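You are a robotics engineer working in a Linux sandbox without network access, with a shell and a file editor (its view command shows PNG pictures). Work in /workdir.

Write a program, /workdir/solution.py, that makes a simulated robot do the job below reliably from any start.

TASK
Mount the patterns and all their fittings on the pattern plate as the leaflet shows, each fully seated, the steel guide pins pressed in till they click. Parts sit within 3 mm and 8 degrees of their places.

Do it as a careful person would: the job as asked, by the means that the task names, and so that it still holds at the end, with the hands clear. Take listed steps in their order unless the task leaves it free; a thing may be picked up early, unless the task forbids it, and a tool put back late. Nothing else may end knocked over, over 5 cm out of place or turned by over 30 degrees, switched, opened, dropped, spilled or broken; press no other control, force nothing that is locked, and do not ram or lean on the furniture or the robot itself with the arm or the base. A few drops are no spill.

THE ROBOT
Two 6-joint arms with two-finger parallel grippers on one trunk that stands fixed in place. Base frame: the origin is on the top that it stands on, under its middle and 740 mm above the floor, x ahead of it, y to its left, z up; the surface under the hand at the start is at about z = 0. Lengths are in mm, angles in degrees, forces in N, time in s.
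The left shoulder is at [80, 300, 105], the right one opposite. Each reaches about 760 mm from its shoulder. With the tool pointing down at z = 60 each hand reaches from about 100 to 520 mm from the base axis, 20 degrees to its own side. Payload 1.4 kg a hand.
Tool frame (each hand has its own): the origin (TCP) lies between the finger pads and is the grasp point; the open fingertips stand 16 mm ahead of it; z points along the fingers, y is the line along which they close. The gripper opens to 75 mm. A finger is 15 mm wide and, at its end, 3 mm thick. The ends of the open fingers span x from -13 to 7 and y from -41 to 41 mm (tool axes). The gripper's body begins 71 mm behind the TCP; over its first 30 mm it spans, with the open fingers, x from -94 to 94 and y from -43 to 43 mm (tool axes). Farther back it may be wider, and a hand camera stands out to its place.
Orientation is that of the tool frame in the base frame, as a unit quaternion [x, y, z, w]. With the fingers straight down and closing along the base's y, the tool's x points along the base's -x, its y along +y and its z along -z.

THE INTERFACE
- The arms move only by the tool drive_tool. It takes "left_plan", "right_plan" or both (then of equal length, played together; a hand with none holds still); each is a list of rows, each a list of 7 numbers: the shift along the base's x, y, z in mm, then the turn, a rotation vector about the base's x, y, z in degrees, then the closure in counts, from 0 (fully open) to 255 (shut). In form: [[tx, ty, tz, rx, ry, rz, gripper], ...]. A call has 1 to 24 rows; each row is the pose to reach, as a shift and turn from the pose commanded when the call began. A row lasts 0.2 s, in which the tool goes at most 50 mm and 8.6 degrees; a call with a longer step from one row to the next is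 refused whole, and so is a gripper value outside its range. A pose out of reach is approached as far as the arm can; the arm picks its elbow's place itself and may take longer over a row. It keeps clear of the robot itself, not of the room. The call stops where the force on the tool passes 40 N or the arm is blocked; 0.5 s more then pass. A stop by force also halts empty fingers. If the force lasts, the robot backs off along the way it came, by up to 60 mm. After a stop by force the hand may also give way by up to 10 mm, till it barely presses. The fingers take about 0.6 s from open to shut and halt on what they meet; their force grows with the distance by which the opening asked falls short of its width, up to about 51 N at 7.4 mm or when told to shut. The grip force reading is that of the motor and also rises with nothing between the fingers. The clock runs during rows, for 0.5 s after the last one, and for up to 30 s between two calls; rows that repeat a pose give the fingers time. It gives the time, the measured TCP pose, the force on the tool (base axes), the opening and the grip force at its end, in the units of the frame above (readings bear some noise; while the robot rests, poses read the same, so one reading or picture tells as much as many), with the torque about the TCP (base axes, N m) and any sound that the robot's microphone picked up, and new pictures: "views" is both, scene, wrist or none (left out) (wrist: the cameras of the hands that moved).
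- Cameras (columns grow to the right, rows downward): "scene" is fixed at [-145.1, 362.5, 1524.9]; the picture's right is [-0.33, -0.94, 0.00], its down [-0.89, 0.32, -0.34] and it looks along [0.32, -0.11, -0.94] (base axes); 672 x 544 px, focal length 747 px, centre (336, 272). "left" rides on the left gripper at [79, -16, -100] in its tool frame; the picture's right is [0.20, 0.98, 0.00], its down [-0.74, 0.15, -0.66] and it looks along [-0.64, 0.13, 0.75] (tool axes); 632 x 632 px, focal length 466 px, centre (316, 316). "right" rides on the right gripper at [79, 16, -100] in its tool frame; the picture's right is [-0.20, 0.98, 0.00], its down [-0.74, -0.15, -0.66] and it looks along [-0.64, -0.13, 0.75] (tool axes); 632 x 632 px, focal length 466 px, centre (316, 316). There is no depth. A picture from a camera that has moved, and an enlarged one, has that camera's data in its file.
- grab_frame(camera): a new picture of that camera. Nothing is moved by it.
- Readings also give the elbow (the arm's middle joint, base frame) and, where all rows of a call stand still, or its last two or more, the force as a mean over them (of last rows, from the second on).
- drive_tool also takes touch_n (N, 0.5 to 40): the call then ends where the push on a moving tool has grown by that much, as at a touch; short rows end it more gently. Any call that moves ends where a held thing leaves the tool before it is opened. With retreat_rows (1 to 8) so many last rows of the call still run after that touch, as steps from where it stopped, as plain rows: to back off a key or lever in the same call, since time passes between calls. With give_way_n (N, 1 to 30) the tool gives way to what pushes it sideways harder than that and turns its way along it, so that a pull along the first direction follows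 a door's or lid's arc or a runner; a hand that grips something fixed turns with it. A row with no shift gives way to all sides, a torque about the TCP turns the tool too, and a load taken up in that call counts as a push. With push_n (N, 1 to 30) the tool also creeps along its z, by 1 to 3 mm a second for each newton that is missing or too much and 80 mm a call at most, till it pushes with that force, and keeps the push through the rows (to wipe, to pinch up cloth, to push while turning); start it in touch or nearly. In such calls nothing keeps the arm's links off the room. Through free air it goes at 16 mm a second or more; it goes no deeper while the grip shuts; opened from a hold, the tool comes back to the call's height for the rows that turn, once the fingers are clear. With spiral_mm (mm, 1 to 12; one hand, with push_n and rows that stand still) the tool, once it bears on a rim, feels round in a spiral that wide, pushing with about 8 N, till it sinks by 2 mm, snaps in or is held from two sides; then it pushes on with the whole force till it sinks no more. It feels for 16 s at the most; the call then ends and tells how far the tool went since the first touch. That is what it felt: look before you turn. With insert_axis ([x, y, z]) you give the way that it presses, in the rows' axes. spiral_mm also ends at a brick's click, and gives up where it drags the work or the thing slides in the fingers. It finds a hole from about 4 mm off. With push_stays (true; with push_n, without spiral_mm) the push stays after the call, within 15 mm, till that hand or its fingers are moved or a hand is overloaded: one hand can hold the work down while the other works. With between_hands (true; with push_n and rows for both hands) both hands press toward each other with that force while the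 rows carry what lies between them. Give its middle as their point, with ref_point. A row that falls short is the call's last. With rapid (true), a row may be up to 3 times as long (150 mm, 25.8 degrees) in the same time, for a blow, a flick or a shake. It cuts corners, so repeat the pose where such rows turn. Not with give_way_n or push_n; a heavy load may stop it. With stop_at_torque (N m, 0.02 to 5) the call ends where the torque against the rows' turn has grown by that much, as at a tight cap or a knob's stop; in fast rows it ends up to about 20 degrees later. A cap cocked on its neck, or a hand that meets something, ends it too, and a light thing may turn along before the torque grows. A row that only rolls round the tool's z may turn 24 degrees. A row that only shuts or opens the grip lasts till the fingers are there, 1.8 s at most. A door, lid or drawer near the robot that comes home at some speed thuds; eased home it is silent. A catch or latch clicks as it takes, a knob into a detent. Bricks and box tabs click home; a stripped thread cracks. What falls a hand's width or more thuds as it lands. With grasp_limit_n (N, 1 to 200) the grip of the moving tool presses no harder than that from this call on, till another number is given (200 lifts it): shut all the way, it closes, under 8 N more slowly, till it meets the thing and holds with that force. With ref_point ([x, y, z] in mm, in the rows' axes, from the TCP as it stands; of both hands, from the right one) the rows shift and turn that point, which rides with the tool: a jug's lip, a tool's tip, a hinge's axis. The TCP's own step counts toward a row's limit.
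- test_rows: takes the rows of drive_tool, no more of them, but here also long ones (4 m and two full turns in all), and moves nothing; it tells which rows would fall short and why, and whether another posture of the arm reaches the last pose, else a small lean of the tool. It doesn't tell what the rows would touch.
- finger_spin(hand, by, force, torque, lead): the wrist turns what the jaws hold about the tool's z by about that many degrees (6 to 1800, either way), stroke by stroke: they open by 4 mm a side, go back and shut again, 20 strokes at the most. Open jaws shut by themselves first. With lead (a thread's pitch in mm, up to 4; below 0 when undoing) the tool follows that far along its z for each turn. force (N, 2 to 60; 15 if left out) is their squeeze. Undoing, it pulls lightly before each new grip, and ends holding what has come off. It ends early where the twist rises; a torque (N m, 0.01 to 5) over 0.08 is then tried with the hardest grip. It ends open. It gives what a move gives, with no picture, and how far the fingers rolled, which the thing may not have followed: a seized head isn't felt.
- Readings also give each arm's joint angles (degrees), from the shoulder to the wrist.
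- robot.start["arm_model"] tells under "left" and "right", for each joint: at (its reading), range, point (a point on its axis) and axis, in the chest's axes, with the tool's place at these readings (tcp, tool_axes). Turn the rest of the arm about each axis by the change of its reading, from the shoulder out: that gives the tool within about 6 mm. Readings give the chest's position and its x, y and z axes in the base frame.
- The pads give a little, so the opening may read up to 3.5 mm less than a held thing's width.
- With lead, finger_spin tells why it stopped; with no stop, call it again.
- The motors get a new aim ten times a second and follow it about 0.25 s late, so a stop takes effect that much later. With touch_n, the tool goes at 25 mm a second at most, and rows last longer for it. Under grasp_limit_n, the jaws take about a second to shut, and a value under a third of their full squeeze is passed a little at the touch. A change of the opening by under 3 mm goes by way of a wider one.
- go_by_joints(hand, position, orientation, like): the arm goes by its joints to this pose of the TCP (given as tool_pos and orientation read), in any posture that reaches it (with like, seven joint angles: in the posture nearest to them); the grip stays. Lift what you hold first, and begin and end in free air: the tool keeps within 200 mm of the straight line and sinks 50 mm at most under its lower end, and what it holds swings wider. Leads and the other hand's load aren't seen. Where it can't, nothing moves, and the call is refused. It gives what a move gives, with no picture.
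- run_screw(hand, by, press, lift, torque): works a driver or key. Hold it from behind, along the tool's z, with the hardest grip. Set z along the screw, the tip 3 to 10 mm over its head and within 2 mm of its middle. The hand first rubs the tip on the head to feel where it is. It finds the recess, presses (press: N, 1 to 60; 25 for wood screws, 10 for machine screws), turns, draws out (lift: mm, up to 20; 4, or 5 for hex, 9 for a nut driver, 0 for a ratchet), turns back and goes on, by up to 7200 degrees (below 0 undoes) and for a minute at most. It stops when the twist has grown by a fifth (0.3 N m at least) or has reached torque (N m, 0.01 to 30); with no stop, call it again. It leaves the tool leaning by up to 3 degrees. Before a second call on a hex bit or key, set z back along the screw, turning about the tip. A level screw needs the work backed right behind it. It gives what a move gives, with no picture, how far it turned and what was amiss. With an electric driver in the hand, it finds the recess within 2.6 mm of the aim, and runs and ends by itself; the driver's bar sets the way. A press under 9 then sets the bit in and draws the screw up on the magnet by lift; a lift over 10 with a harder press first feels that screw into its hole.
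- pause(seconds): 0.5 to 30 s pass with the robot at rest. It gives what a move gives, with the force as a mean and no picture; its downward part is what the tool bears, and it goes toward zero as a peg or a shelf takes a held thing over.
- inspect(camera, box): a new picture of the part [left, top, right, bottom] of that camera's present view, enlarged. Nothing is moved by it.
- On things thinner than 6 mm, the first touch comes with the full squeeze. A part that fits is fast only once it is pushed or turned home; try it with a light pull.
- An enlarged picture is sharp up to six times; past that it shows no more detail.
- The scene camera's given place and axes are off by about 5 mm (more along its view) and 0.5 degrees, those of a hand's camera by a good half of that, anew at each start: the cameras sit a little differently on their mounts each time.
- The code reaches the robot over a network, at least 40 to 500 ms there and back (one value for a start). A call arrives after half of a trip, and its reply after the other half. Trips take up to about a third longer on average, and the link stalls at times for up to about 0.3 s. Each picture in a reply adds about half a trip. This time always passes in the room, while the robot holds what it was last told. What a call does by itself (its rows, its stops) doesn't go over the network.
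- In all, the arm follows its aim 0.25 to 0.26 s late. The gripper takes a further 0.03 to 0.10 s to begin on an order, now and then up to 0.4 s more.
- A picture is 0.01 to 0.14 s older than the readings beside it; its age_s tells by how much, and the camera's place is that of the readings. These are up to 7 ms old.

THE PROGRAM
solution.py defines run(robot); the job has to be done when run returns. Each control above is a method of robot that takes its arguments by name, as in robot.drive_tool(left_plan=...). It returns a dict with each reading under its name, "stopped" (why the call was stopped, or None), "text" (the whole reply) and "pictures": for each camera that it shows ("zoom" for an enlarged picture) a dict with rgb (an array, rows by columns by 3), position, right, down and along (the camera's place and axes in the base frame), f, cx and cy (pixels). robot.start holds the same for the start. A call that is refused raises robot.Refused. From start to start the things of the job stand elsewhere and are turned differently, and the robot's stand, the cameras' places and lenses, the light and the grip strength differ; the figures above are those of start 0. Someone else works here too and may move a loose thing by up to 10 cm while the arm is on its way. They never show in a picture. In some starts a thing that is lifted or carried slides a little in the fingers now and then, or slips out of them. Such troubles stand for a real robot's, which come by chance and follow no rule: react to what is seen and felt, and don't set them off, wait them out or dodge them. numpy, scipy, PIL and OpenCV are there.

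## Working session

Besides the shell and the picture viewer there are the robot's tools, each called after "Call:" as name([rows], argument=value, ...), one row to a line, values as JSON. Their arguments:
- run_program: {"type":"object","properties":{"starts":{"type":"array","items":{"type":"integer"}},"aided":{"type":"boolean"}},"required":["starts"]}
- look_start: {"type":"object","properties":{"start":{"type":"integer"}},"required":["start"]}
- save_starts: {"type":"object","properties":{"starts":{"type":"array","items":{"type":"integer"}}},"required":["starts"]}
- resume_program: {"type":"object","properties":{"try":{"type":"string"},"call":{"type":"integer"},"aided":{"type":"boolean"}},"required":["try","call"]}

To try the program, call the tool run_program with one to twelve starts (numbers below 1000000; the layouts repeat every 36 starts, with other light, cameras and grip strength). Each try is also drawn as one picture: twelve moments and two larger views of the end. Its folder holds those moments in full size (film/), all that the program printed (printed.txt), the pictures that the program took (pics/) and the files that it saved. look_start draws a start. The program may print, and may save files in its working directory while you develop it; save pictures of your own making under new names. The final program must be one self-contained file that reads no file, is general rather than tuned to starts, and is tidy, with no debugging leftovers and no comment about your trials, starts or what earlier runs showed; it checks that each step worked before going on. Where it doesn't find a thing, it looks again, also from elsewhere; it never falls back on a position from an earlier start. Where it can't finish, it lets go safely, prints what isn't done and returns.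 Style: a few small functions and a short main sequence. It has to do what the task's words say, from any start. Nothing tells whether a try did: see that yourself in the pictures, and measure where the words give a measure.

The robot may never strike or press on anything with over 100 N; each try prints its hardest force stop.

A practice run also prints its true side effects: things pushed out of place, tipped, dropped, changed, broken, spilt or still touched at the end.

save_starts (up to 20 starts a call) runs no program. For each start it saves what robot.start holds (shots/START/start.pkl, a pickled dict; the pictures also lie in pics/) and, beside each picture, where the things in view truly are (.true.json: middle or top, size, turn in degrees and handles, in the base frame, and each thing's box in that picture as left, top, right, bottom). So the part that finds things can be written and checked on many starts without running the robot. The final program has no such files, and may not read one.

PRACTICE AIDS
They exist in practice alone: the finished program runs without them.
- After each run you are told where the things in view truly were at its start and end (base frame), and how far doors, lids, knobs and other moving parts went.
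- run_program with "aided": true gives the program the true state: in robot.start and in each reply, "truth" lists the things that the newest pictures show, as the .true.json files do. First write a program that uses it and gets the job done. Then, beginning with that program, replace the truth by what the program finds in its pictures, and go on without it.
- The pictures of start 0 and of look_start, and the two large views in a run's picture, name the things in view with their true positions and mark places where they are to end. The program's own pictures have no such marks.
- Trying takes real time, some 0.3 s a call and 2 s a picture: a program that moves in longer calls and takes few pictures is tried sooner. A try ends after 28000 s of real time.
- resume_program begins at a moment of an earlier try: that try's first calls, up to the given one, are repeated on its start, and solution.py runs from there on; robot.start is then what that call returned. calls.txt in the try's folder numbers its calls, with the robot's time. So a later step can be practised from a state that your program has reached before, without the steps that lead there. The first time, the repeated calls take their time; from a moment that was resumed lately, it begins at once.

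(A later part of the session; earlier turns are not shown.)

View /workdir/v/a.png

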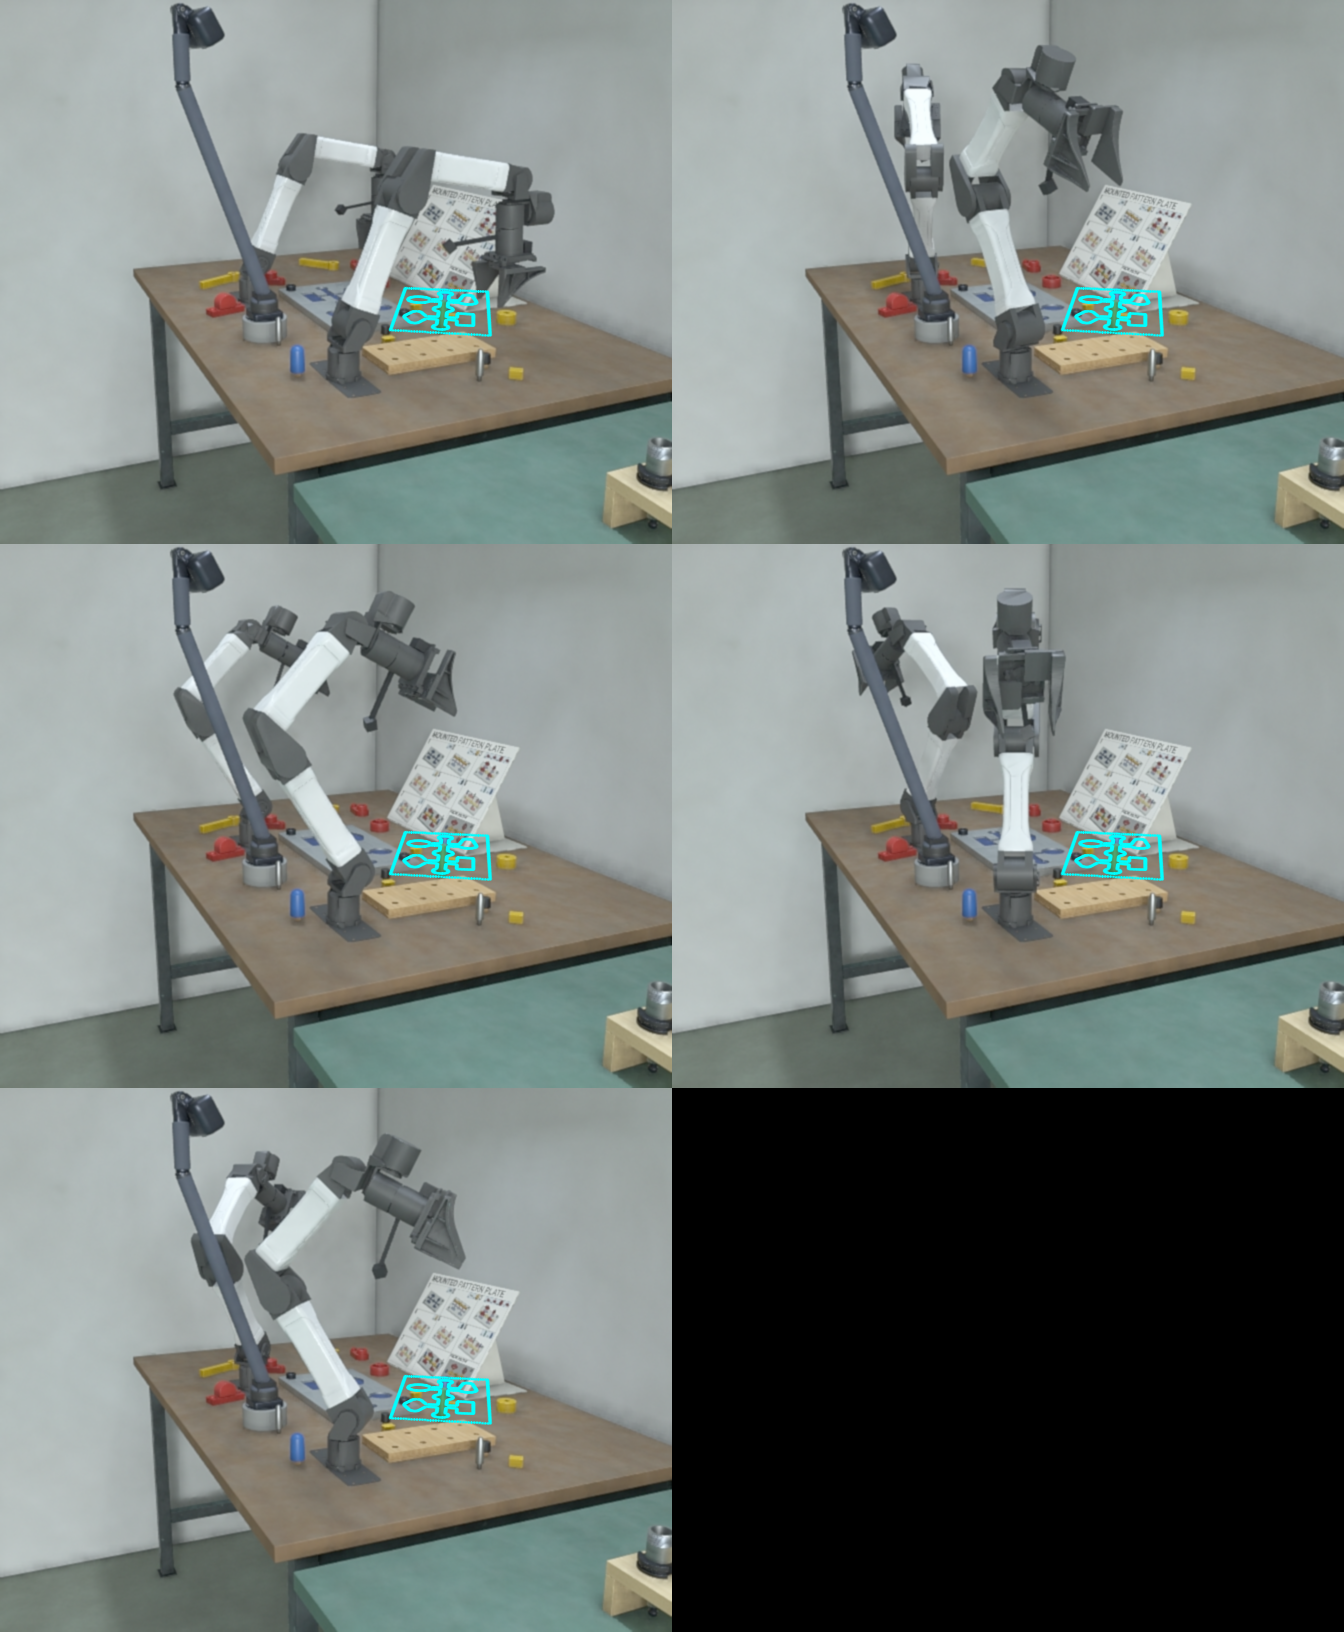

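```bash
cd /workdir && wc -l src/*.py && cat src/g_find.py
```

```text
   107 src/a_geom.py
   204 src/b_shapes.py
   265 src/c_vision.py
   237 src/d_arm.py
    99 src/e_room.py
   224 src/f_survey.py
   322 src/g_find.py
   186 src/h_plan.py
   272 src/i_handle.py
   182 src/j_main.py
  2098 total


# ------------------------------------------------------- finding the parts

BEARINGS = RING[::2, :2]
RESTING = (12, 12, 2, 1.5, 1.5, 12)  # how far a guess at a resting thing may be off
TUMBLED = (5, 5, 5, 8, 8, 8)  # one at a thing that may lie anyhow
STILL = (1, 1, 0.5, 0.3, 0.3, 0.3)  # and a pose that is only being checked


def cleaned(mask, size):
    return cv2.morphologyEx(mask.astype(np.uint8), cv2.MORPH_OPEN, np.ones((size, size)))


def colour_masks(view):
    """Masks of what stands out from the table, each with the colours that a part there may have."""
    r, g, b = np.moveaxis(np.log(view.rgb + 8), -1, 0)
    red, gold = r - g, g - b
    table = ((view.open > 0) & (abs(red + gold - 0.5) < 0.3) & (abs(red - gold) < 0.2))[::4, ::4]
    red0, gold0, light0 = (np.median(np.append(a[::4, ::4][table], usual)) for a, usual in ((red, 0.22), (gold, 0.22), (r, 5)))
    grey = (red + gold < (red0 + gold0) / 2) & (red + gold > -0.5) & (red > -0.3)
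    masks = [(red - red0 > 0.25, ["red"]), ((gold - gold0 > 0.25) & (abs(red - red0) < 0.3), ["yellow"]),
             ((red < -0.3) & (gold > 0), ["green"]), ((red + gold < -0.5) & (gold < 0), ["blue"]),
             (grey, ["black", "steel"]), (grey & (r < light0 - 0.5), ["black"])]
    return [(cleaned(mask & view.open, 3), colours) for mask, colours in masks]


def patches(view):
    """The outline of each patch that the view shows whole, with the colours that a part there may have."""
    inner = cv2.erode(view.open, np.ones((5, 5)), borderValue=0)
    for mask, colours in colour_masks(view):
        for contour in cv2.findContours(mask, cv2.RETR_EXTERNAL, cv2.CHAIN_APPROX_NONE)[0]:
            outline = contour[:, 0].astype(float)
            if len(outline) > 12 and read(inner, outline).mean() > 0.85:
                yield outline, colours


def covered(view, things):
    return view.paint(np.zeros_like(view.open), [solid for thing in things for solid in thing.solids], 1, 4)


def match_outline(view, outline, points, stance, level, turns):
    """The resting pose in which the points cover the outline best, and by how many mm they miss it."""
    reach = (outline @ BEARINGS.T).max(0) + 0.5
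    anchor = apply(stance, points).mean(0)
    uv = np.tile(outline.mean(0), (len(turns), 1))
    for _ in range(3):
        places = view.ground(uv, level + anchor[Z])
        poses = pose(places, rot(Z, turns)) @ pose(-anchor) @ stance
        miss = reach - (view.project(apply(poses, points)) @ BEARINGS.T).max(1)
        uv += 2 * miss @ BEARINGS / len(BEARINGS)
    miss = np.sqrt((miss ** 2).mean(1)) * view.local(places)[:, Z] / view.focal
    return poses[miss.argmin()], miss.min()


def guesses(bench, view, outline, kinds):
    """Things that would look like the outline, the likeliest first."""
    found = []
    for kind in kinds:
        shape = SHAPES[kind]
        for lying, stance in enumerate(shape.stances):
            turns = np.arange(0, 360 if lying else shape.symmetry or 1, 6)
            cap = shape.corners[shape.corners[:, Z] > 2 * shape.centre[Z] - 1]
            for points in [shape.corners] + [cap] * (shape.colour in ("steel", "black") and not lying):
                for level in (0, PLATE_TOP):
                    sunk = shape.peg * (level > 0 and not lying)
                    T, miss = match_outline(view, outline, points, stance, level - sunk, turns)
                    thing = Thing(kind, T, level if sunk else -10)
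                    if miss < (9 if lying and shape.colour == "steel" else 5) and bench.level(thing.middle) == level:
                        found.append((miss, thing))
    return [thing for _, thing in sorted(found, key=lambda entry: entry[0])[:3]]


def showing(view, thing, others):
    """How much of a thing a view shows."""
    if view.local(thing.middle)[Z] < 60:
        return 0
    uv = view.project(thing.corners)
    return read(view.open, uv).mean() > 0.4 and (read(unhidden(view, thing, others), uv) == 2).mean()


def confirm(thing, views, others=(), reach=10, sigma=RESTING):
    """Move a thing, in the ways it may be far off, to where the nearest views show it, and score how well they agree."""
    nearest = sorted(views, key=lambda view: norm(view.local(thing.middle)))
    fits = [fit(view, [thing], sigma, reach, others=others) for view in islice((v for v in nearest if showing(v, thing, others) > 0.7), 4)]
    thing.score = sum(found.share for found in fits) / (len(fits) + 0.25)
    fits = [found for found in fits if found.share > 0.5]
    if fits and sigma is not STILL:
        axes, free, step = pose(thing.middle), np.greater(sigma, 3), np.zeros(6)
        weights = np.array([inv(found.spread + np.eye(6))[free][:, free] for found in fits])
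        moves = np.array([untwist(inv(axes) @ found.move @ axes)[free] for found in fits])
        step[free] = np.linalg.solve(weights.sum(0), np.einsum("nij,nj->i", weights, moves))
        thing.pose = axes @ twist(step) @ inv(axes) @ thing.pose
    return thing


def overlap(a, b):
    """Whether the centre of one thing lies within the other."""
    return any(outside(t.corners[hull(t.corners[:, :2])], other.middle[None])[0] < 2 for t, other in ((a, b), (b, a)))


def identify(bench, views):
    """Add the parts that the views show and that are not yet known."""
    found, parts = [], bench.parts()
    for view in views:
        known = parts + [t for t in found if t.score > 0.7]
        taken = covered(view, known + [bench.leaflet])
        for outline, colours in patches(view):
            if read(taken, outline).mean() < 0.6:
                options = guesses(bench, view, outline, [kind for kind in WANTED if SHAPES[kind].colour in colours])
                found += [confirm(thing, views, known) for thing in options]
    for thing in sorted(found, key=lambda t: -t.score):
        if thing.score > (0.58 if thing.kind in bench.missing() else 0.68) and not any(overlap(thing, t) for t in parts):
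            parts.append(thing)
            bench.things.append(thing)
            if len(views) < 20: print("    new", thing.kind, thing.middle, round(thing.score, 2), round(thing.pose[Z, Z], 1))  #DBG


def shoulder_contrast(view, T):
    """How sharp an edge runs round a guide pin at the pose T where its peg begins."""
    eye = (inv(T) @ view.camera)[:3, 3]
    ways = rot(Z, np.degrees(np.arctan2(eye[Y], eye[X])) + np.arange(-60, 61, 8))[:, :, X]
    uv = view.project(apply(T, 7.9 * ways[:, None] + np.outer(np.arange(7, 17.1, 0.5), (0, 0, 1))))
    light, free = np.log(read(view.rgb, uv, cv2.INTER_LINEAR).mean(-1) + 20), read(view.open, uv)
    return (abs(light[:, 3:] - light[:, :-3]) * free[:, 3:] * free[:, :-3]).mean(0).max()


def tell_ends(view, thing):
    """A guide pin's outline is much the same end for end; its peg is at the end that shows a shoulder."""
    turned = thing.pose @ pose(2 * thing.shape.centre, rot(X, 180))
    if thing.kind == "guide pin" and shoulder_contrast(view, turned) > 2 * shoulder_contrast(view, thing.pose) + 0.05:
        print("FLIPPED", view.arm.robot.n, thing.middle)  #DBG
        thing.pose = turned


def observe(bench, view, wanted=None):
    """Bring the loose parts up to date with a close view."""
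    for thing in bench.loose():
        if thing is not view.arm.held and norm(view.local(thing.middle)) < 350 and showing(view, thing, bench.things) > 0.7:
            others, shifts = [t for t in bench.things if t is not thing], sight_shifts(view, thing, (0, 0), (5, -5))
            tries = [confirm(replace(thing, pose=shift @ thing.pose), [view], others, reach) for shift, reach in zip(shifts, (16, 7, 12, 12))]
            best = np.argmax([seen.score for seen in tries] - np.array([0, 0, 0.1, 0.1]))
            seen = tries[best]
            if seen.score > (0.3 if thing.shape.colour == "steel" else 0.4):
                if thing is wanted:
                    tell_ends(view, seen)
                thing.pose = inv(shifts[best]) @ seen.pose
            elif thing is wanted or sum(t.kind == thing.kind for t in bench.things) > WANTED[thing.kind]:
                print("    gone", thing.kind, thing.middle, round(seen.score, 2))  #DBG
                bench.forget(thing, thing.middle)
    identify(bench, [view])


def traces(bench, view):
    """Masks of a view: the patches of edges that nothing known explains, and the bare table or plate."""
    (front, right), (back, left) = bench.table + [[20], [-20]]
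    plain = view.paint(np.zeros_like(view.open), [np.array(block((front, back), (right, left), 0), float)], 1)
    view.paint(plain, [solid for thing in bench.things if thing is not bench.plate for solid in thing.solids] + SOLES, 0, 6)
    view.paint(plain, bench.leaflet.solids + MAST + [apply(bench.plate.pose, LETTERING)], 0, 12)
    for edge, depth in ((RECESS_EDGE, PLATE_TOP - RECESS_FLOOR), (PLATE_RIM, PLATE_TOP)):
        for ends in view.project(apply(bench.plate.pose, edge[:, None] - [(0, 0, 0), (0, 0, depth)])).clip(-999, 1999):
            cv2.line(plain, *ends.astype(int), 0, 13)
    plain &= cv2.erode(view.open, np.ones((9, 9)))
    light = cv2.GaussianBlur(np.log(view.rgb + 30), (0, 0), 1.2)
    sharp = cleaned(plain & (norm(np.dstack(np.gradient(light, axis=(0, 1))), axis=2) > 0.035), 2)
    joined, fresh = cv2.morphologyEx(sharp, cv2.MORPH_CLOSE, np.ones((21, 21))), np.zeros_like(plain)
    for contour in cv2.findContours(joined, cv2.RETR_EXTERNAL, cv2.CHAIN_APPROX_SIMPLE)[0]:
        middle, size, _ = cv2.minAreaRect(contour)
        if (min(size) - 4) * view.local(view.ground(middle, 10))[Z] / view.focal > 11:
            cv2.fillConvexPoly(fresh, cv2.convexHull(contour), 1)
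    return cv2.erode(fresh, np.ones((3, 3))), plain > (joined | fresh)


def stray_spots(bench, views, places):
    """The middles of the spaces round the places that several views show filled by something unknown, the surest first."""
    points = places[:, None] + grid((-10, 10, 10), (-10, 10, 10), (-12, 44, 8))
    votes = sum(read(np.subtract(*traces(bench, view), dtype=np.float32), view.project(points))
                * (view.local(points)[..., Z] > 60) for view in views) + np.zeros(points.shape[:2])
    free = Room(MAST + FEET + [solid for thing in bench.things for solid in thing.solids]).clear(points[:, :, None], 2, 0)
    points, votes, spots = points[free & (votes >= 2)], votes[free & (votes >= 2)], []
    while len(votes):
        near = norm((points - points[votes.argmax()])[:, :2], axis=1) < 60
        spots.append((votes[near].sum(), np.average(points[near], 0, (votes[near] / votes.max()) ** 4)))
        points, votes = points[~near], votes[~near]
    print("    spots", [(int(n), p.round().tolist()) for n, p in sorted(spots, key=lambda entry: -entry[0])[:5]])  #DBG
    return [spot for support, spot in sorted(spots, key=lambda entry: -entry[0]) if support > 15]


def tumbled_poses(views, masks, shape, spot):
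    """The poses in which a part best fills the unexplained patches round a spot without sticking out of them."""
    points, clues = shape.corners[::1 + len(shape.corners) // 70] - shape.centre, []
    for view, (fresh, bare) in zip(views, masks):
        scale, uv = view.local(spot)[Z] / view.focal, np.argwhere(fresh)[:, ::-1]
        uv = uv[norm(uv - view.project(spot), axis=1) * scale < norm(points, axis=1).max() + 15]
        depth = cv2.distanceTransform(bare.astype(np.uint8), cv2.DIST_L2, 3)
        clues.append((view, scale, (uv @ BEARINGS.T).max(0, initial=-1e4), depth * scale))

    def misfit(poses):
        corners = apply(poses, points)
        total = (-corners[..., Z].min(1)).clip(0)
        for view, scale, reach, depth in clues:
            uv = view.project(corners)
            total += ((reach - (uv @ BEARINGS.T).max(1)) * scale).clip(0, 8).mean(1) + 3 * read(depth, uv).clip(0, 8).mean(1)
        return total

    poses = pose(spot, twist(RANDOM.normal(0, 50, (1500, 6)) * (1, 1, 1, 1, 1, 0))[:, :3, :3] @ rot(Z, RANDOM.uniform(0, 360, 1500)))
    poses = poses[np.argsort(misfit(poses))]
    for count, size in zip(np.geomspace(250, 6, 30).astype(int), np.geomspace(1, 0.08, 30)):
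        steps = twist(RANDOM.normal(0, size, (count, 1500 // count, 6)) * (7, 7, 7, 15, 15, 15))
        steps[:, 0] = np.eye(4)
        tries = poses[:count, None] @ steps
        costs = misfit(tries.reshape(-1, 4, 4)).reshape(count, -1)
        poses = tries[np.arange(count), costs.argmin(1)][np.argsort(costs.min(1))]
    return poses @ pose(-shape.centre)


def make_out(bench, views, spot):
    """The missing part that the views show best at a spot, however it lies."""
    standing = [confirm(Thing(kind, flat(*spot[:2], bench.level(spot) or 0)), views, bench.things, 16) for kind in bench.missing()]
    best = max((confirm(thing, views, bench.things, 6) for thing in standing), key=lambda thing: thing.score)
    if best.score > 0.75:
        return best
    masks = [traces(bench, view) for view in views]
    floor = max(bench.level(spot + 20 * way) or 0 for way in RING[::9]) - 1.5
    found = [Thing(kind, T, floor) for kind in bench.missing() for T in tumbled_poses(views, masks, SHAPES[kind], spot)]
    for thing, (reach, sigma) in product(found, ((10, TUMBLED), (6, TUMBLED), (4, STILL))):
        confirm(thing, views, bench.things, reach, sigma)
    print("FALLEN", bench.robot.n, spot, [(t.kind[:5], t.middle.round().tolist(), t.pose[:3, Z].round(2).tolist(), round(float(t.score), 2)) for t in sorted(found, key=lambda t: -t.score)[:3]])  #DBG
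    best = max(found, key=lambda thing: thing.score)
    if best.kind == "gate block":  # it looks the same on each of its long sides
        rolls = best.pose @ pose(best.shape.centre, rot(Y, [0, 90, 180, 270])) @ pose(-best.shape.centre)
        best.pose = rolls[rolls[:, Z, Z].argmax()]
    return best


def examine(bench, spot):
    """Look at a spot from all round, and add the part that is there."""
    missing, views = bench.missing(), []
    for arm in sorted(bench.arms, key=lambda arm: arm.strain(spot)):
        views += sweep(bench, arm, spot[None], 6, limit=6) if len(views) < 4 else []
    for view in views:
        known = fit(view, [bench.plate] + bench.parts(), (4, 4, 3, 1, 1, 1), 16, pose(spot), bench.things)
        print("    examine", spot.round(), untwist(inv(pose(spot)) @ known.move @ pose(spot)), known.count, known.misses)  #DBG
        view.camera = inv(known.move) @ view.camera if known.share > 0.5 and known.count > 40 else view.camera
    identify(bench, views)
    if bench.missing() == missing:
        for spot in stray_spots(bench, views, spot * (1, 1, 0) + grid((-30, 30, 30), (-30, 30, 30), (20, 20, 1)))[:1]:
            thing = make_out(bench, views, spot)
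            bench.things += [thing] * int(thing.score > 0.4)


def search(bench, kind, near=None, views=()):
    """Look for a part that is missing: round the place where it was, or else all over the table."""
    views, examined = list(views), []
    for radius, arm in product((np.inf, np.inf) if near is None else (50, 140, 260), sorted(bench.arms, key=lambda a: a.strain(near))):
        places = territory(bench, arm)
        places = places if near is None else places[norm(places - near, axis=1) < radius]
        if len(places) and kind in bench.missing():
            bench.unseen = UNSEEN
            more = sweep(bench, arm, places, 3, views, 8)
            identify(bench, more)
            views += more
            for spot in stray_spots(bench, views, places)[:3] if kind in bench.missing() else ():
                if kind in bench.missing() and all(norm(spot - other) > 40 for other in examined):
                    examined.append(spot)
                    examine(bench, spot)
            bench.unseen = []


def locate_plate(bench):
    """Find the plate with the fixed camera, swinging the arms aside where they hide it."""
    plates = [find_plate(bench.overview(bench.robot.start))]
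    for swings in ((70, 35, 0), (0,), (105, 50), (35, 0)):
        for arm in bench.arms:
            bench.choose_rest(arm, swings)
            bench.park(arm)
        plates.append(find_plate(bench.overview()))
        if max(plate.score for plate in plates) > 0.22:
            break
    for arm in bench.arms:
        bench.choose_rest(arm, (70, 35, 0))
    return max(plates, key=lambda plate: plate.score)


def survey(bench):
    """Learn where the arms truly are, and where everything stands."""
    for arm in bench.arms:
        arm.follow(arm.q + (TUCKED - arm.q) * (0, 0.5, 0.5, 0.5, 0, 0))
    bench.plate = plate = locate_plate(bench)
    leaflet, views = inv(plate.pose) @ bench.leaflet.pose, []
    for arm in bench.arms:
        views += calibrate(bench, arm)
        bench.leaflet.pose = plate.pose @ leaflet
        views += sweep(bench, arm, territory(bench, arm), 3, [view for view in views if view.arm is arm])
    for view in views:
        view.camera = view.arm.camera(view.q)
    bench.mounted = [plate] + [Thing("bush", plate.pose @ flat(x, y, PLATE_TOP), PLATE_TOP) for x, y in BUSHES]
    bench.things = bench.mounted + find_rack(bench, views)
    identify(bench, views[::-1])
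    bench.unseen = []
    for kind in bench.missing():
        search(bench, kind, views=views)


def find_rack(bench, views):
    """The rack, as the brightest patch of wood in a map put together from the views."""
    places = np.stack(np.broadcast_arrays(np.arange(-150, 900, 4)[:, None], np.arange(-950, 950, 4), RACK_TOP), -1)
    total, count = np.zeros((2, *places.shape[:2]))
    for view in views:
        r, g, b = np.moveaxis(np.log(view.rgb + 8), -1, 0)
        wood = (view.open > 0) & (r - b > 0.2) & (r - g < 0.4) & (g - b < 0.7)
        if wood.any():
            uv, local = view.project(places), view.local(places)
            weight = read(wood.astype(np.uint8), uv) * (local[..., Z] > 60) / norm(local, axis=2) ** 2
            total += weight * (read(g, uv) - np.percentile(g[wood], 35) > 0.25)
            count += weight
    bright = cleaned(total > 0.6 * count + 1e-7, 7)
    options = []
    for contour in cv2.findContours(bright, cv2.RETR_EXTERNAL, cv2.CHAIN_APPROX_NONE)[0]:
        (x, y), size, turn = cv2.minAreaRect(places[contour[:, 0, 1], contour[:, 0, 0], :2].astype(np.float32))
        options.append((norm(np.sort(size) - (122, 253)), flat(x, y, 0, turn + 90 * (size[0] < size[1]))))
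    return [Thing("rack", T, score=miss) for miss, T in sorted(options, key=lambda option: option[0])[:1] if miss < 80]
```

```bash
cd /workdir && cat src/f_survey.py && cat dev/lib.py
```

```text
# ---------------------------------------------------- calibration and survey

ARM_DOUBT = np.array([8, 8, 4, 1, 1, 2, 0.01, 3, 3, 3, 3, 3, 2.5, 2.5, 4, 0.4, 0.4, 0.4])
UNSEEN = [slab(box(290, 0, 900, 1900), 100)]


@dataclass
class Sighting:
    arm: Arm
    q: np.ndarray
    local: np.ndarray  # the plate's pose in the camera's frame
    weight: np.ndarray


def adjust(arms, plate, sightings):
    """Find the arms' errors and the plate's place that explain all sightings best."""
    q, weights = np.array([s.q for s in sightings]), np.array([s.weight for s in sightings])
    measured, doubt = inv([s.local for s in sightings]), np.r_[ARM_DOUBT, ARM_DOUBT, 30, 30, 10]

    def misfit(x):
        cameras = np.zeros((len(q), 4, 4))
        for k, arm in enumerate(arms):
            own = [s.arm is arm for s in sightings]
            cameras[own] = arm.camera(q[own], x[18 * k:18 * k + 18])
        errors = untwist(measured @ inv(cameras) @ plate.pose @ flat(*x[36:38], 0, x[38]))
        return np.r_[(weights @ errors[..., None]).ravel(), x / doubt]

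    start = np.r_[arms[0].errors, arms[1].errors, 0, 0, 0]
    x = least_squares(misfit, start, x_scale=doubt, loss="soft_l1", f_scale=2.5, max_nfev=12).x
    arms[0].errors, arms[1].errors = x[:18], x[18:36]
    plate.pose = plate.pose @ flat(*x[36:38], 0, x[38])


class Bench:
    """The robot and all that is known of what stands before it."""

    def __init__(self, robot):
        self.robot = robot
        self.arms = [Arm(robot, "left"), Arm(robot, "right")]
        self.plate, self.things, self.mounted, self.sightings, self.unseen = None, [], [], [], UNSEEN
        self.last_seen, first = {}, self.overview(robot.start)
        self.table, self.leaflet = find_table(first), find_leaflet(first)

    def overview(self, reply=None):
        picture = (reply or self.robot.grab_frame(camera="scene"))["pictures"]["scene"]
        return View(picture, camera_pose(picture))

    def walls(self):
        """Walls and other furniture may begin a little beyond the table's far edge and ends."""
        (_, right), (back, left) = self.table
        return [slab(box(x, y, length, width), 2000) for x, y, length, width in
                ((back + 190, 0, 400, 3000), (300, max(left + 100, 430) + 500, 2000, 1000), (300, min(right - 100, -430) - 500, 2000, 1000))]

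    def clock(self):
        return max(arm.reply["clock"] for arm in self.arms)

    def missing(self):
        return WANTED - Counter(thing.kind for thing in self.things)

    def lacking(self):
        return WANTED - Counter(thing.kind for thing in self.mounted)

    def parts(self):
        return [thing for thing in self.things if thing.kind not in ("plate", "rack")]

    def loose(self):
        return [thing for thing in self.things if thing.kind in WANTED and thing not in self.mounted]

    def forget(self, thing, point):
        """Strike a thing from the list; it is to be sought round the point."""
        self.things.remove(thing)
        self.last_seen[thing.kind] = point * (1, 1, 0)

    def level(self, point):
        """The height of what lies under a point; None where no part can be."""
        low, high = self.table
        if (point[:2] < low - 40).any() or (point[:2] > high + 40).any() or min(norm(point[:2] - a.foot[:2, 3]) for a in self.arms) < 50:
            return None
        boards = [thing for thing in self.things if thing not in self.parts()]
        return PLATE_TOP * any((abs(apply(inv(t.pose), [point])[0]) < t.shape.corners.max(0))[:2].all() for t in boards)

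    def other(self, arm):
        return self.arms[arm is self.arms[0]]

    def room(self, arm=None, without=None):
        """All that an arm must keep clear of, the other arm at its rest included."""
        standing = [solid for thing in self.things if thing is not without for solid in thing.solids]
        idle = [*self.other(arm).solids(self.other(arm).rest), column(*self.other(arm).foot[:2, 3], 76, 110, 200)] if arm else []
        return Room(MAST + FEET + SOLES + self.walls() + self.leaflet.solids + self.unseen + standing, idle)

    def travel(self, arm, goal, room=None):
        """Bring an arm to a joint setting, with the other one out of its way."""
        if goal is not arm.rest:
            self.park(self.other(arm))
        load = arm.held and apply(arm.hold, arm.held.shape.probes)
        arm.follow(find_route(arm, room or self.room(arm, arm.held), goal, load))

    def park(self, arm):
        if abs(arm.rest - arm.q).max() > 8:
            self.travel(arm, arm.rest)

    def choose_rest(self, arm, swings):
        """Let the arm rest folded up, swung outward by the first of these angles for which there is room."""
        options = FOLDED + np.outer(swings, (arm.side, 0, 0, 0, 0, 0))
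        arm.rest = options[np.append(Room(self.walls()).admits(arm, options[:-1], WIDE_OPEN, 25), True).argmax()]

    def look(self, arm):
        idle = self.other(arm)
        return arm.look(MAST + FEET + idle.solids(idle.q))


def viewpoints(arm, room, targets, near, far, count=8000):
    """Joint settings in free air from which the hand's camera looks at one of the targets."""
    distance, heading, dip, roll, aside = RANDOM.uniform((near, 0, 35, 0, -12), (far, 360, 88, 360, 12), (count, 5)).T
    sight = pose(RANDOM.choice(targets, count), rot(Z, heading) @ rot(Y, 90 + dip) @ rot(Z, roll))
    cameras = sight @ pose(np.outer(distance, (0, 0, -1)), rot(Y, aside) @ rot(X, -16))
    q = arm.joints(cameras @ inv(arm.mount @ twist(arm.errors[12:])))
    q = q[(abs(q[:, 0]) < 135) & (q[:, 1] > -40) & (q[:, 2] > 38) & (q[:, 3] > -20) & (abs(q[:, 4]) < 70) & (fold(q) < SAFE_FOLD)]
    return q[room.admits(arm, q, WIDE_OPEN, 25)]


def sees(view, cameras, points, border_px):
    """For each pose of a view's camera and each point, the distance at which it is seen; else infinity."""
    mask = cv2.erode(view.open, np.ones((2 * border_px, 2 * border_px)), borderValue=0)
    local = apply(inv(cameras), points)
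    distance = norm(local, axis=-1)
    steep = cameras[..., None, Z, 3] - points[:, Z] > 0.42 * distance
    return np.where((read(mask, view.pixels(local)) > 0) & (local[..., Z] > 60) & steep, distance, np.inf)


def clarity(view, cameras, points):
    """How well each point shows from each pose of a view's camera; not at all behind the mast or an arm's foot."""
    worth = np.clip((700 - sees(view, cameras, points, 20)) / 250, 0, 1)
    for post in ((0, 0), (60, 300), (60, -300)):
        close = norm(points[:, :2] - post, axis=1) < 200
        offsets, rays = post - points[close, :2], cameras[..., None, :2, 3] - points[close, :2]
        shares = ((offsets * rays).sum(-1) / (rays ** 2).sum(-1)).clip(0, 1)
        worth[..., close] *= norm(shares[..., None] * rays - offsets, axis=-1) > np.minimum(65, norm(offsets, axis=1) - 2)
    return worth


def tour(start, stops):
    """The stops in an order that keeps the moves short."""
    stops = list(stops)
    while stops:
        start = stops.pop(int(np.argmin([norm((stop - start) * (2, 1, 1, 1, 1, 1)) for stop in stops])))
        yield start


def sight_plate(view, plate, swing):
    """Fit the plate in a view whose camera may be turned by up to swing degrees from where it is thought."""
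    turns = grid(*[(-swing, swing, swing / 8)] * 2, (-swing, swing, swing / 3))
    poses = view.camera @ twist(np.c_[0 * turns, turns]) @ inv(view.camera) @ plate.pose
    rough = Thing("plate", poses[recess_match(view, poses).argmax()])
    found = fit(view, [rough], (20, 20, 20, 4, 4, 4), 16, rough.pose)
    if found.share < 0.6 or found.count < 150:
        return None
    local = inv(view.camera) @ found.move @ rough.pose
    unsteady = untwist(inv(local) @ twist(np.diag([0.25] * 3 + [0.05] * 3)) @ local)
    return Sighting(view.arm, view.q, local, np.linalg.cholesky(inv(4 * found.spread + unsteady.T @ unsteady)).T)


def views_from(bench, arm, room, stops):
    """A view from each of the stops that the arm can get to."""
    for q in stops:
        try:
            bench.travel(arm, q, room)
        except Failure:
            continue
        yield bench.look(arm)


def calibrate(bench, arm, count=10):
    """Look at the plate from many postures, and learn from that where the arm truly is."""
    room, done, views = bench.room(arm), [], []
    edge = apply(bench.plate.pose, RECESS_EDGE[::10])
    stops = viewpoints(arm, room, edge, 200, 520, 24000)
    distance = sees(arm.blank_view(arm.q), arm.camera(stops), edge, 40)
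    worth = (350 / np.maximum(distance, 350)).mean(1)
    stops = stops[np.argsort(-worth)[:len(stops) // 3]]
    chosen = [stops[0]]
    while len(chosen) < count:
        chosen.append(stops[norm((stops[:, None] - chosen) * (1.5, 1.5, 1, 1, 0.7, 0.5), axis=2).min(1).argmax()])
    for view in views_from(bench, arm, room, tour(chosen[0], chosen)):
        views.append(view)
        seen = sight_plate(view, bench.plate, 11 if len(done) < 4 else 5)
        if seen:
            done.append(seen)
            adjust(bench.arms, bench.plate, bench.sightings + done)
    bench.sightings += done
    for view in views:
        view.camera = arm.camera(view.q)
    return views


def sweep(bench, arm, places, times, earlier=(), limit=12):
    """Views that, with the earlier ones, show each of the places several times and from different sides."""
    room, wanted, chosen = bench.room(arm), np.full(len(places), float(times)), []
    for view in earlier:
        wanted = np.maximum(wanted - clarity(view, view.camera, places), 0)
    stops = viewpoints(arm, room, places[wanted >= np.median(wanted)], 260, 520, 12000)
    if not len(stops):
        return []
    cameras = arm.camera(stops)
    worth = clarity(arm.blank_view(arm.q), cameras, places)
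    while len(chosen) < limit:
        gain = np.minimum(worth, wanted) @ wanted ** 2
        best = gain.argmax()
        if gain[best] < 0.01 * len(places):
            break
        chosen.append(stops[best])
        wanted = np.maximum(wanted - worth[best], 0)
        worth *= np.clip(norm(cameras[:, :3, 3] - cameras[best, :3, 3], axis=1) / 120, 0, 1)[:, None] ** 0.3
    return list(views_from(bench, arm, room, tour(arm.q, chosen)))


def territory(bench, arm):
    """Places on the table that this arm is to search."""
    low, high = bench.table
    places = np.insert(grid((low[X] + 20, high[X] - 60, 30), (low[Y] + 40, high[Y] - 40, 30)), 2, 20, 1)
    own, other = (norm(places[:, :2] - a.foot[:2, 3], axis=1) for a in (arm, bench.other(arm)))
    return places[(own > 70) & (own < 740) & (own < other + 60)]
import glob,pickle,sys,time,os,json
for f in sorted(glob.glob('/workdir/src/*.py')): exec(compile(open(f).read(),f,'exec'))
np.set_printoptions(precision=2,suppress=True,linewidth=200)
def cam_of(p):
    U,_,V=np.linalg.svd(np.array([p['right'],p['down'],p['along']]).T); return pose(p['position'],U@V)
def show(view,things=(),gamma=.7,col=(0,255,255),s=1):
    im=(255*(view.rgb/255).clip(0,1)**gamma).astype(np.uint8); im[view.open==0]//=2
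    im=cv2.resize(im,None,fx=s,fy=s,interpolation=cv2.INTER_CUBIC)
    for t in things:
        e=(plate_edges if t.kind=='plate' else part_edges)(view,t)
        for q in view.project(apply(t.pose,e.points)):
            if abs(q).max()<3000: cv2.circle(im,(int(((q[0]+.5)*s-.5)*8),int(((q[1]+.5)*s-.5)*8)),6,col,-1,cv2.LINE_AA,3)
    return im
def sheet(ims,cols=3,out='/workdir/v/a.png',scale=1):
    ims=[cv2.resize(i,None,fx=scale,fy=scale,interpolation=cv2.INTER_AREA) for i in ims]
    h=max(i.shape[0] for i in ims); w=max(i.shape[1] for i in ims)
    ims=[np.pad(i,((0,h-i.shape[0]),(0,w-i.shape[1]),(0,0))) for i in ims]; ims+=[ims[0]*0]*(-len(ims)%cols)
    cv2.imwrite(out,np.vstack([np.hstack(ims[i:i+cols]) for i in range(0,len(ims),cols)])[...,::-1])
def load(run):
    out=[]; f=open(glob.glob(f'/workdir/runs/{run}')[0]+'/log.pkl','rb')
    try:
        while True: out.append(pickle.load(f))
    except Exception: return out
def pic(p): return {**p,'rgb':cv2.imdecode(p['rgb'],cv2.IMREAD_COLOR)} if p['rgb'].ndim<3 else p
class Fake:
    Refused=Exception
    def __init__(s,L): s.start=dict(L[0][3]); s.start['pictures']={k:pic(p) for k,p in s.start['pictures'].items()}
def views_of(L,b,errors=True):
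    """yield (n, view) for hand pictures, replaying the readings"""
    for n,name,kw,rep in L[1:]:
        if 'left_tool_pos' in rep:
            for a in b.arms: a.note(rep)
        if name=='grab_frame' and kw['camera']!='scene':
            a=b.arms[kw['camera']=='right']; p=pic(rep['pictures'][kw['camera']])
            class R: grab_frame=staticmethod(lambda camera:{'pictures':{camera:p}})
            a.robot=R; v=b.look(a); v.n=n; yield v
def scene_of(L,k=-1):
    p=pic([r['pictures']['scene'] for _,_,_,r in L if 'scene' in r['pictures']][k]); return View(p,cam_of(p))
def survey_of(run):
    L=load(run); b=Bench(Fake(L)); e,P=pickle.load(open(f'/workdir/runs/{run}/cal.pkl','rb'))
    for a,x in zip(b.arms,e): a.errors=x
    b.plate=Thing('plate',P); return b,list(views_of(L,b))
def truth_of(s):
    out={}
    for f in glob.glob(f'/workdir/shots/{s}/pics/*.true.json'):
        for t in json.load(open(f))['things']: out[t['name'],tuple(t['centre'])]=t
    return list(out.values())
def fits_of(run):
    L={n:rep for n,_,_,rep in load(run)}; f=open(glob.glob(f'/workdir/runs/{run}')[0]+'/fits.pkl','rb')
    while True:
        try: d=pickle.load(f)
        except Exception: return
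        n=d['n']
        while not L[n]['pictures']: n-=1
        d['view']=View(pic(next(iter(L[n]['pictures'].values()))),d['camera']); d['view'].open=cv2.imdecode(d['open'],0)
        T=[Thing(*t) for t in d['all']]; d['things']=[T[i] for i in d['things']]; d['others']=[T[i] for i in d['others']]
        yield d
def overlay(d,move=None,s=1,zoom=None):
    move=d['move'] if move is None else move; v=d['view']; T=[replace(t,pose=move@t.pose) for t in d['things']]
    im=show(v,T,s=s)
    if zoom:
        c=v.project(d['axes'][None,:3,3] if d['axes'] is not None else T[0].middle[None])[0].clip(zoom,632-zoom).astype(int)
        im=im[(c[1]-zoom)*s:(c[1]+zoom)*s,(c[0]-zoom)*s:(c[0]+zoom)*s].copy()
    cv2.putText(im,f"{d['n']} {d['who']} {d['share']:.2f}",(3,16),0,.6,(255,255,0),2); return im
def bench_of(path):
    g=dict(globals()); src=open('/workdir/dev/main.py').read(); exec(src[src.index('def restore'):src.index('def begin')],g)
    return g['restore'](None,pickle.load(open('/workdir/runs/'+path,'rb')))
def view_file(b,arm,path):
    p=json.load(open(path+'.json')); p['rgb']=cv2.imread(path+'.png')[...,::-1]
    class R: grab_frame=staticmethod(lambda camera:{'pictures':{camera:p}})
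    arm.robot=R; return b.look(arm)
def resurvey(run,last=None):
    """bench, calibrated anew from the logged pictures, and the survey's views"""
    L=load(run); b=Bench(Fake(L))
    if last is None:
        snaps=sorted(int(f.split('_')[-1][:-4]) for f in glob.glob(f'/workdir/runs/{run}/snap_*.pkl')); last=snaps[0] if snaps else len(L)
    L=[x for x in L if x[0]<=last]
    b.plate=max((find_plate(scene_of(L,k)) for k in (0,-1)),key=lambda p:p.score); leaf=inv(b.plate.pose)@b.leaflet.pose
    for a in b.arms: b.choose_rest(a,(70,35,0))
    V=[]; cnt=Counter()
    for v in views_of(L,b):
        V.append(v); cnt[v.arm]+=1
        if cnt[v.arm]<=10:
            s=sight_plate(v,b.plate,11 if sum(x.arm is v.arm for x in b.sightings)<4 else 5)
            if s: b.sightings.append(s); adjust(b.arms,b.plate,b.sightings)
    b.leaflet.pose=b.plate.pose@leaf
    for v in V: v.camera=v.arm.camera(v.q)
    b.mounted=[b.plate]+[Thing("bush", b.plate.pose @ flat(x, y, PLATE_TOP), PLATE_TOP) for x, y in BUSHES]
    b.things=b.mounted+find_rack(b,V); return b,V
```

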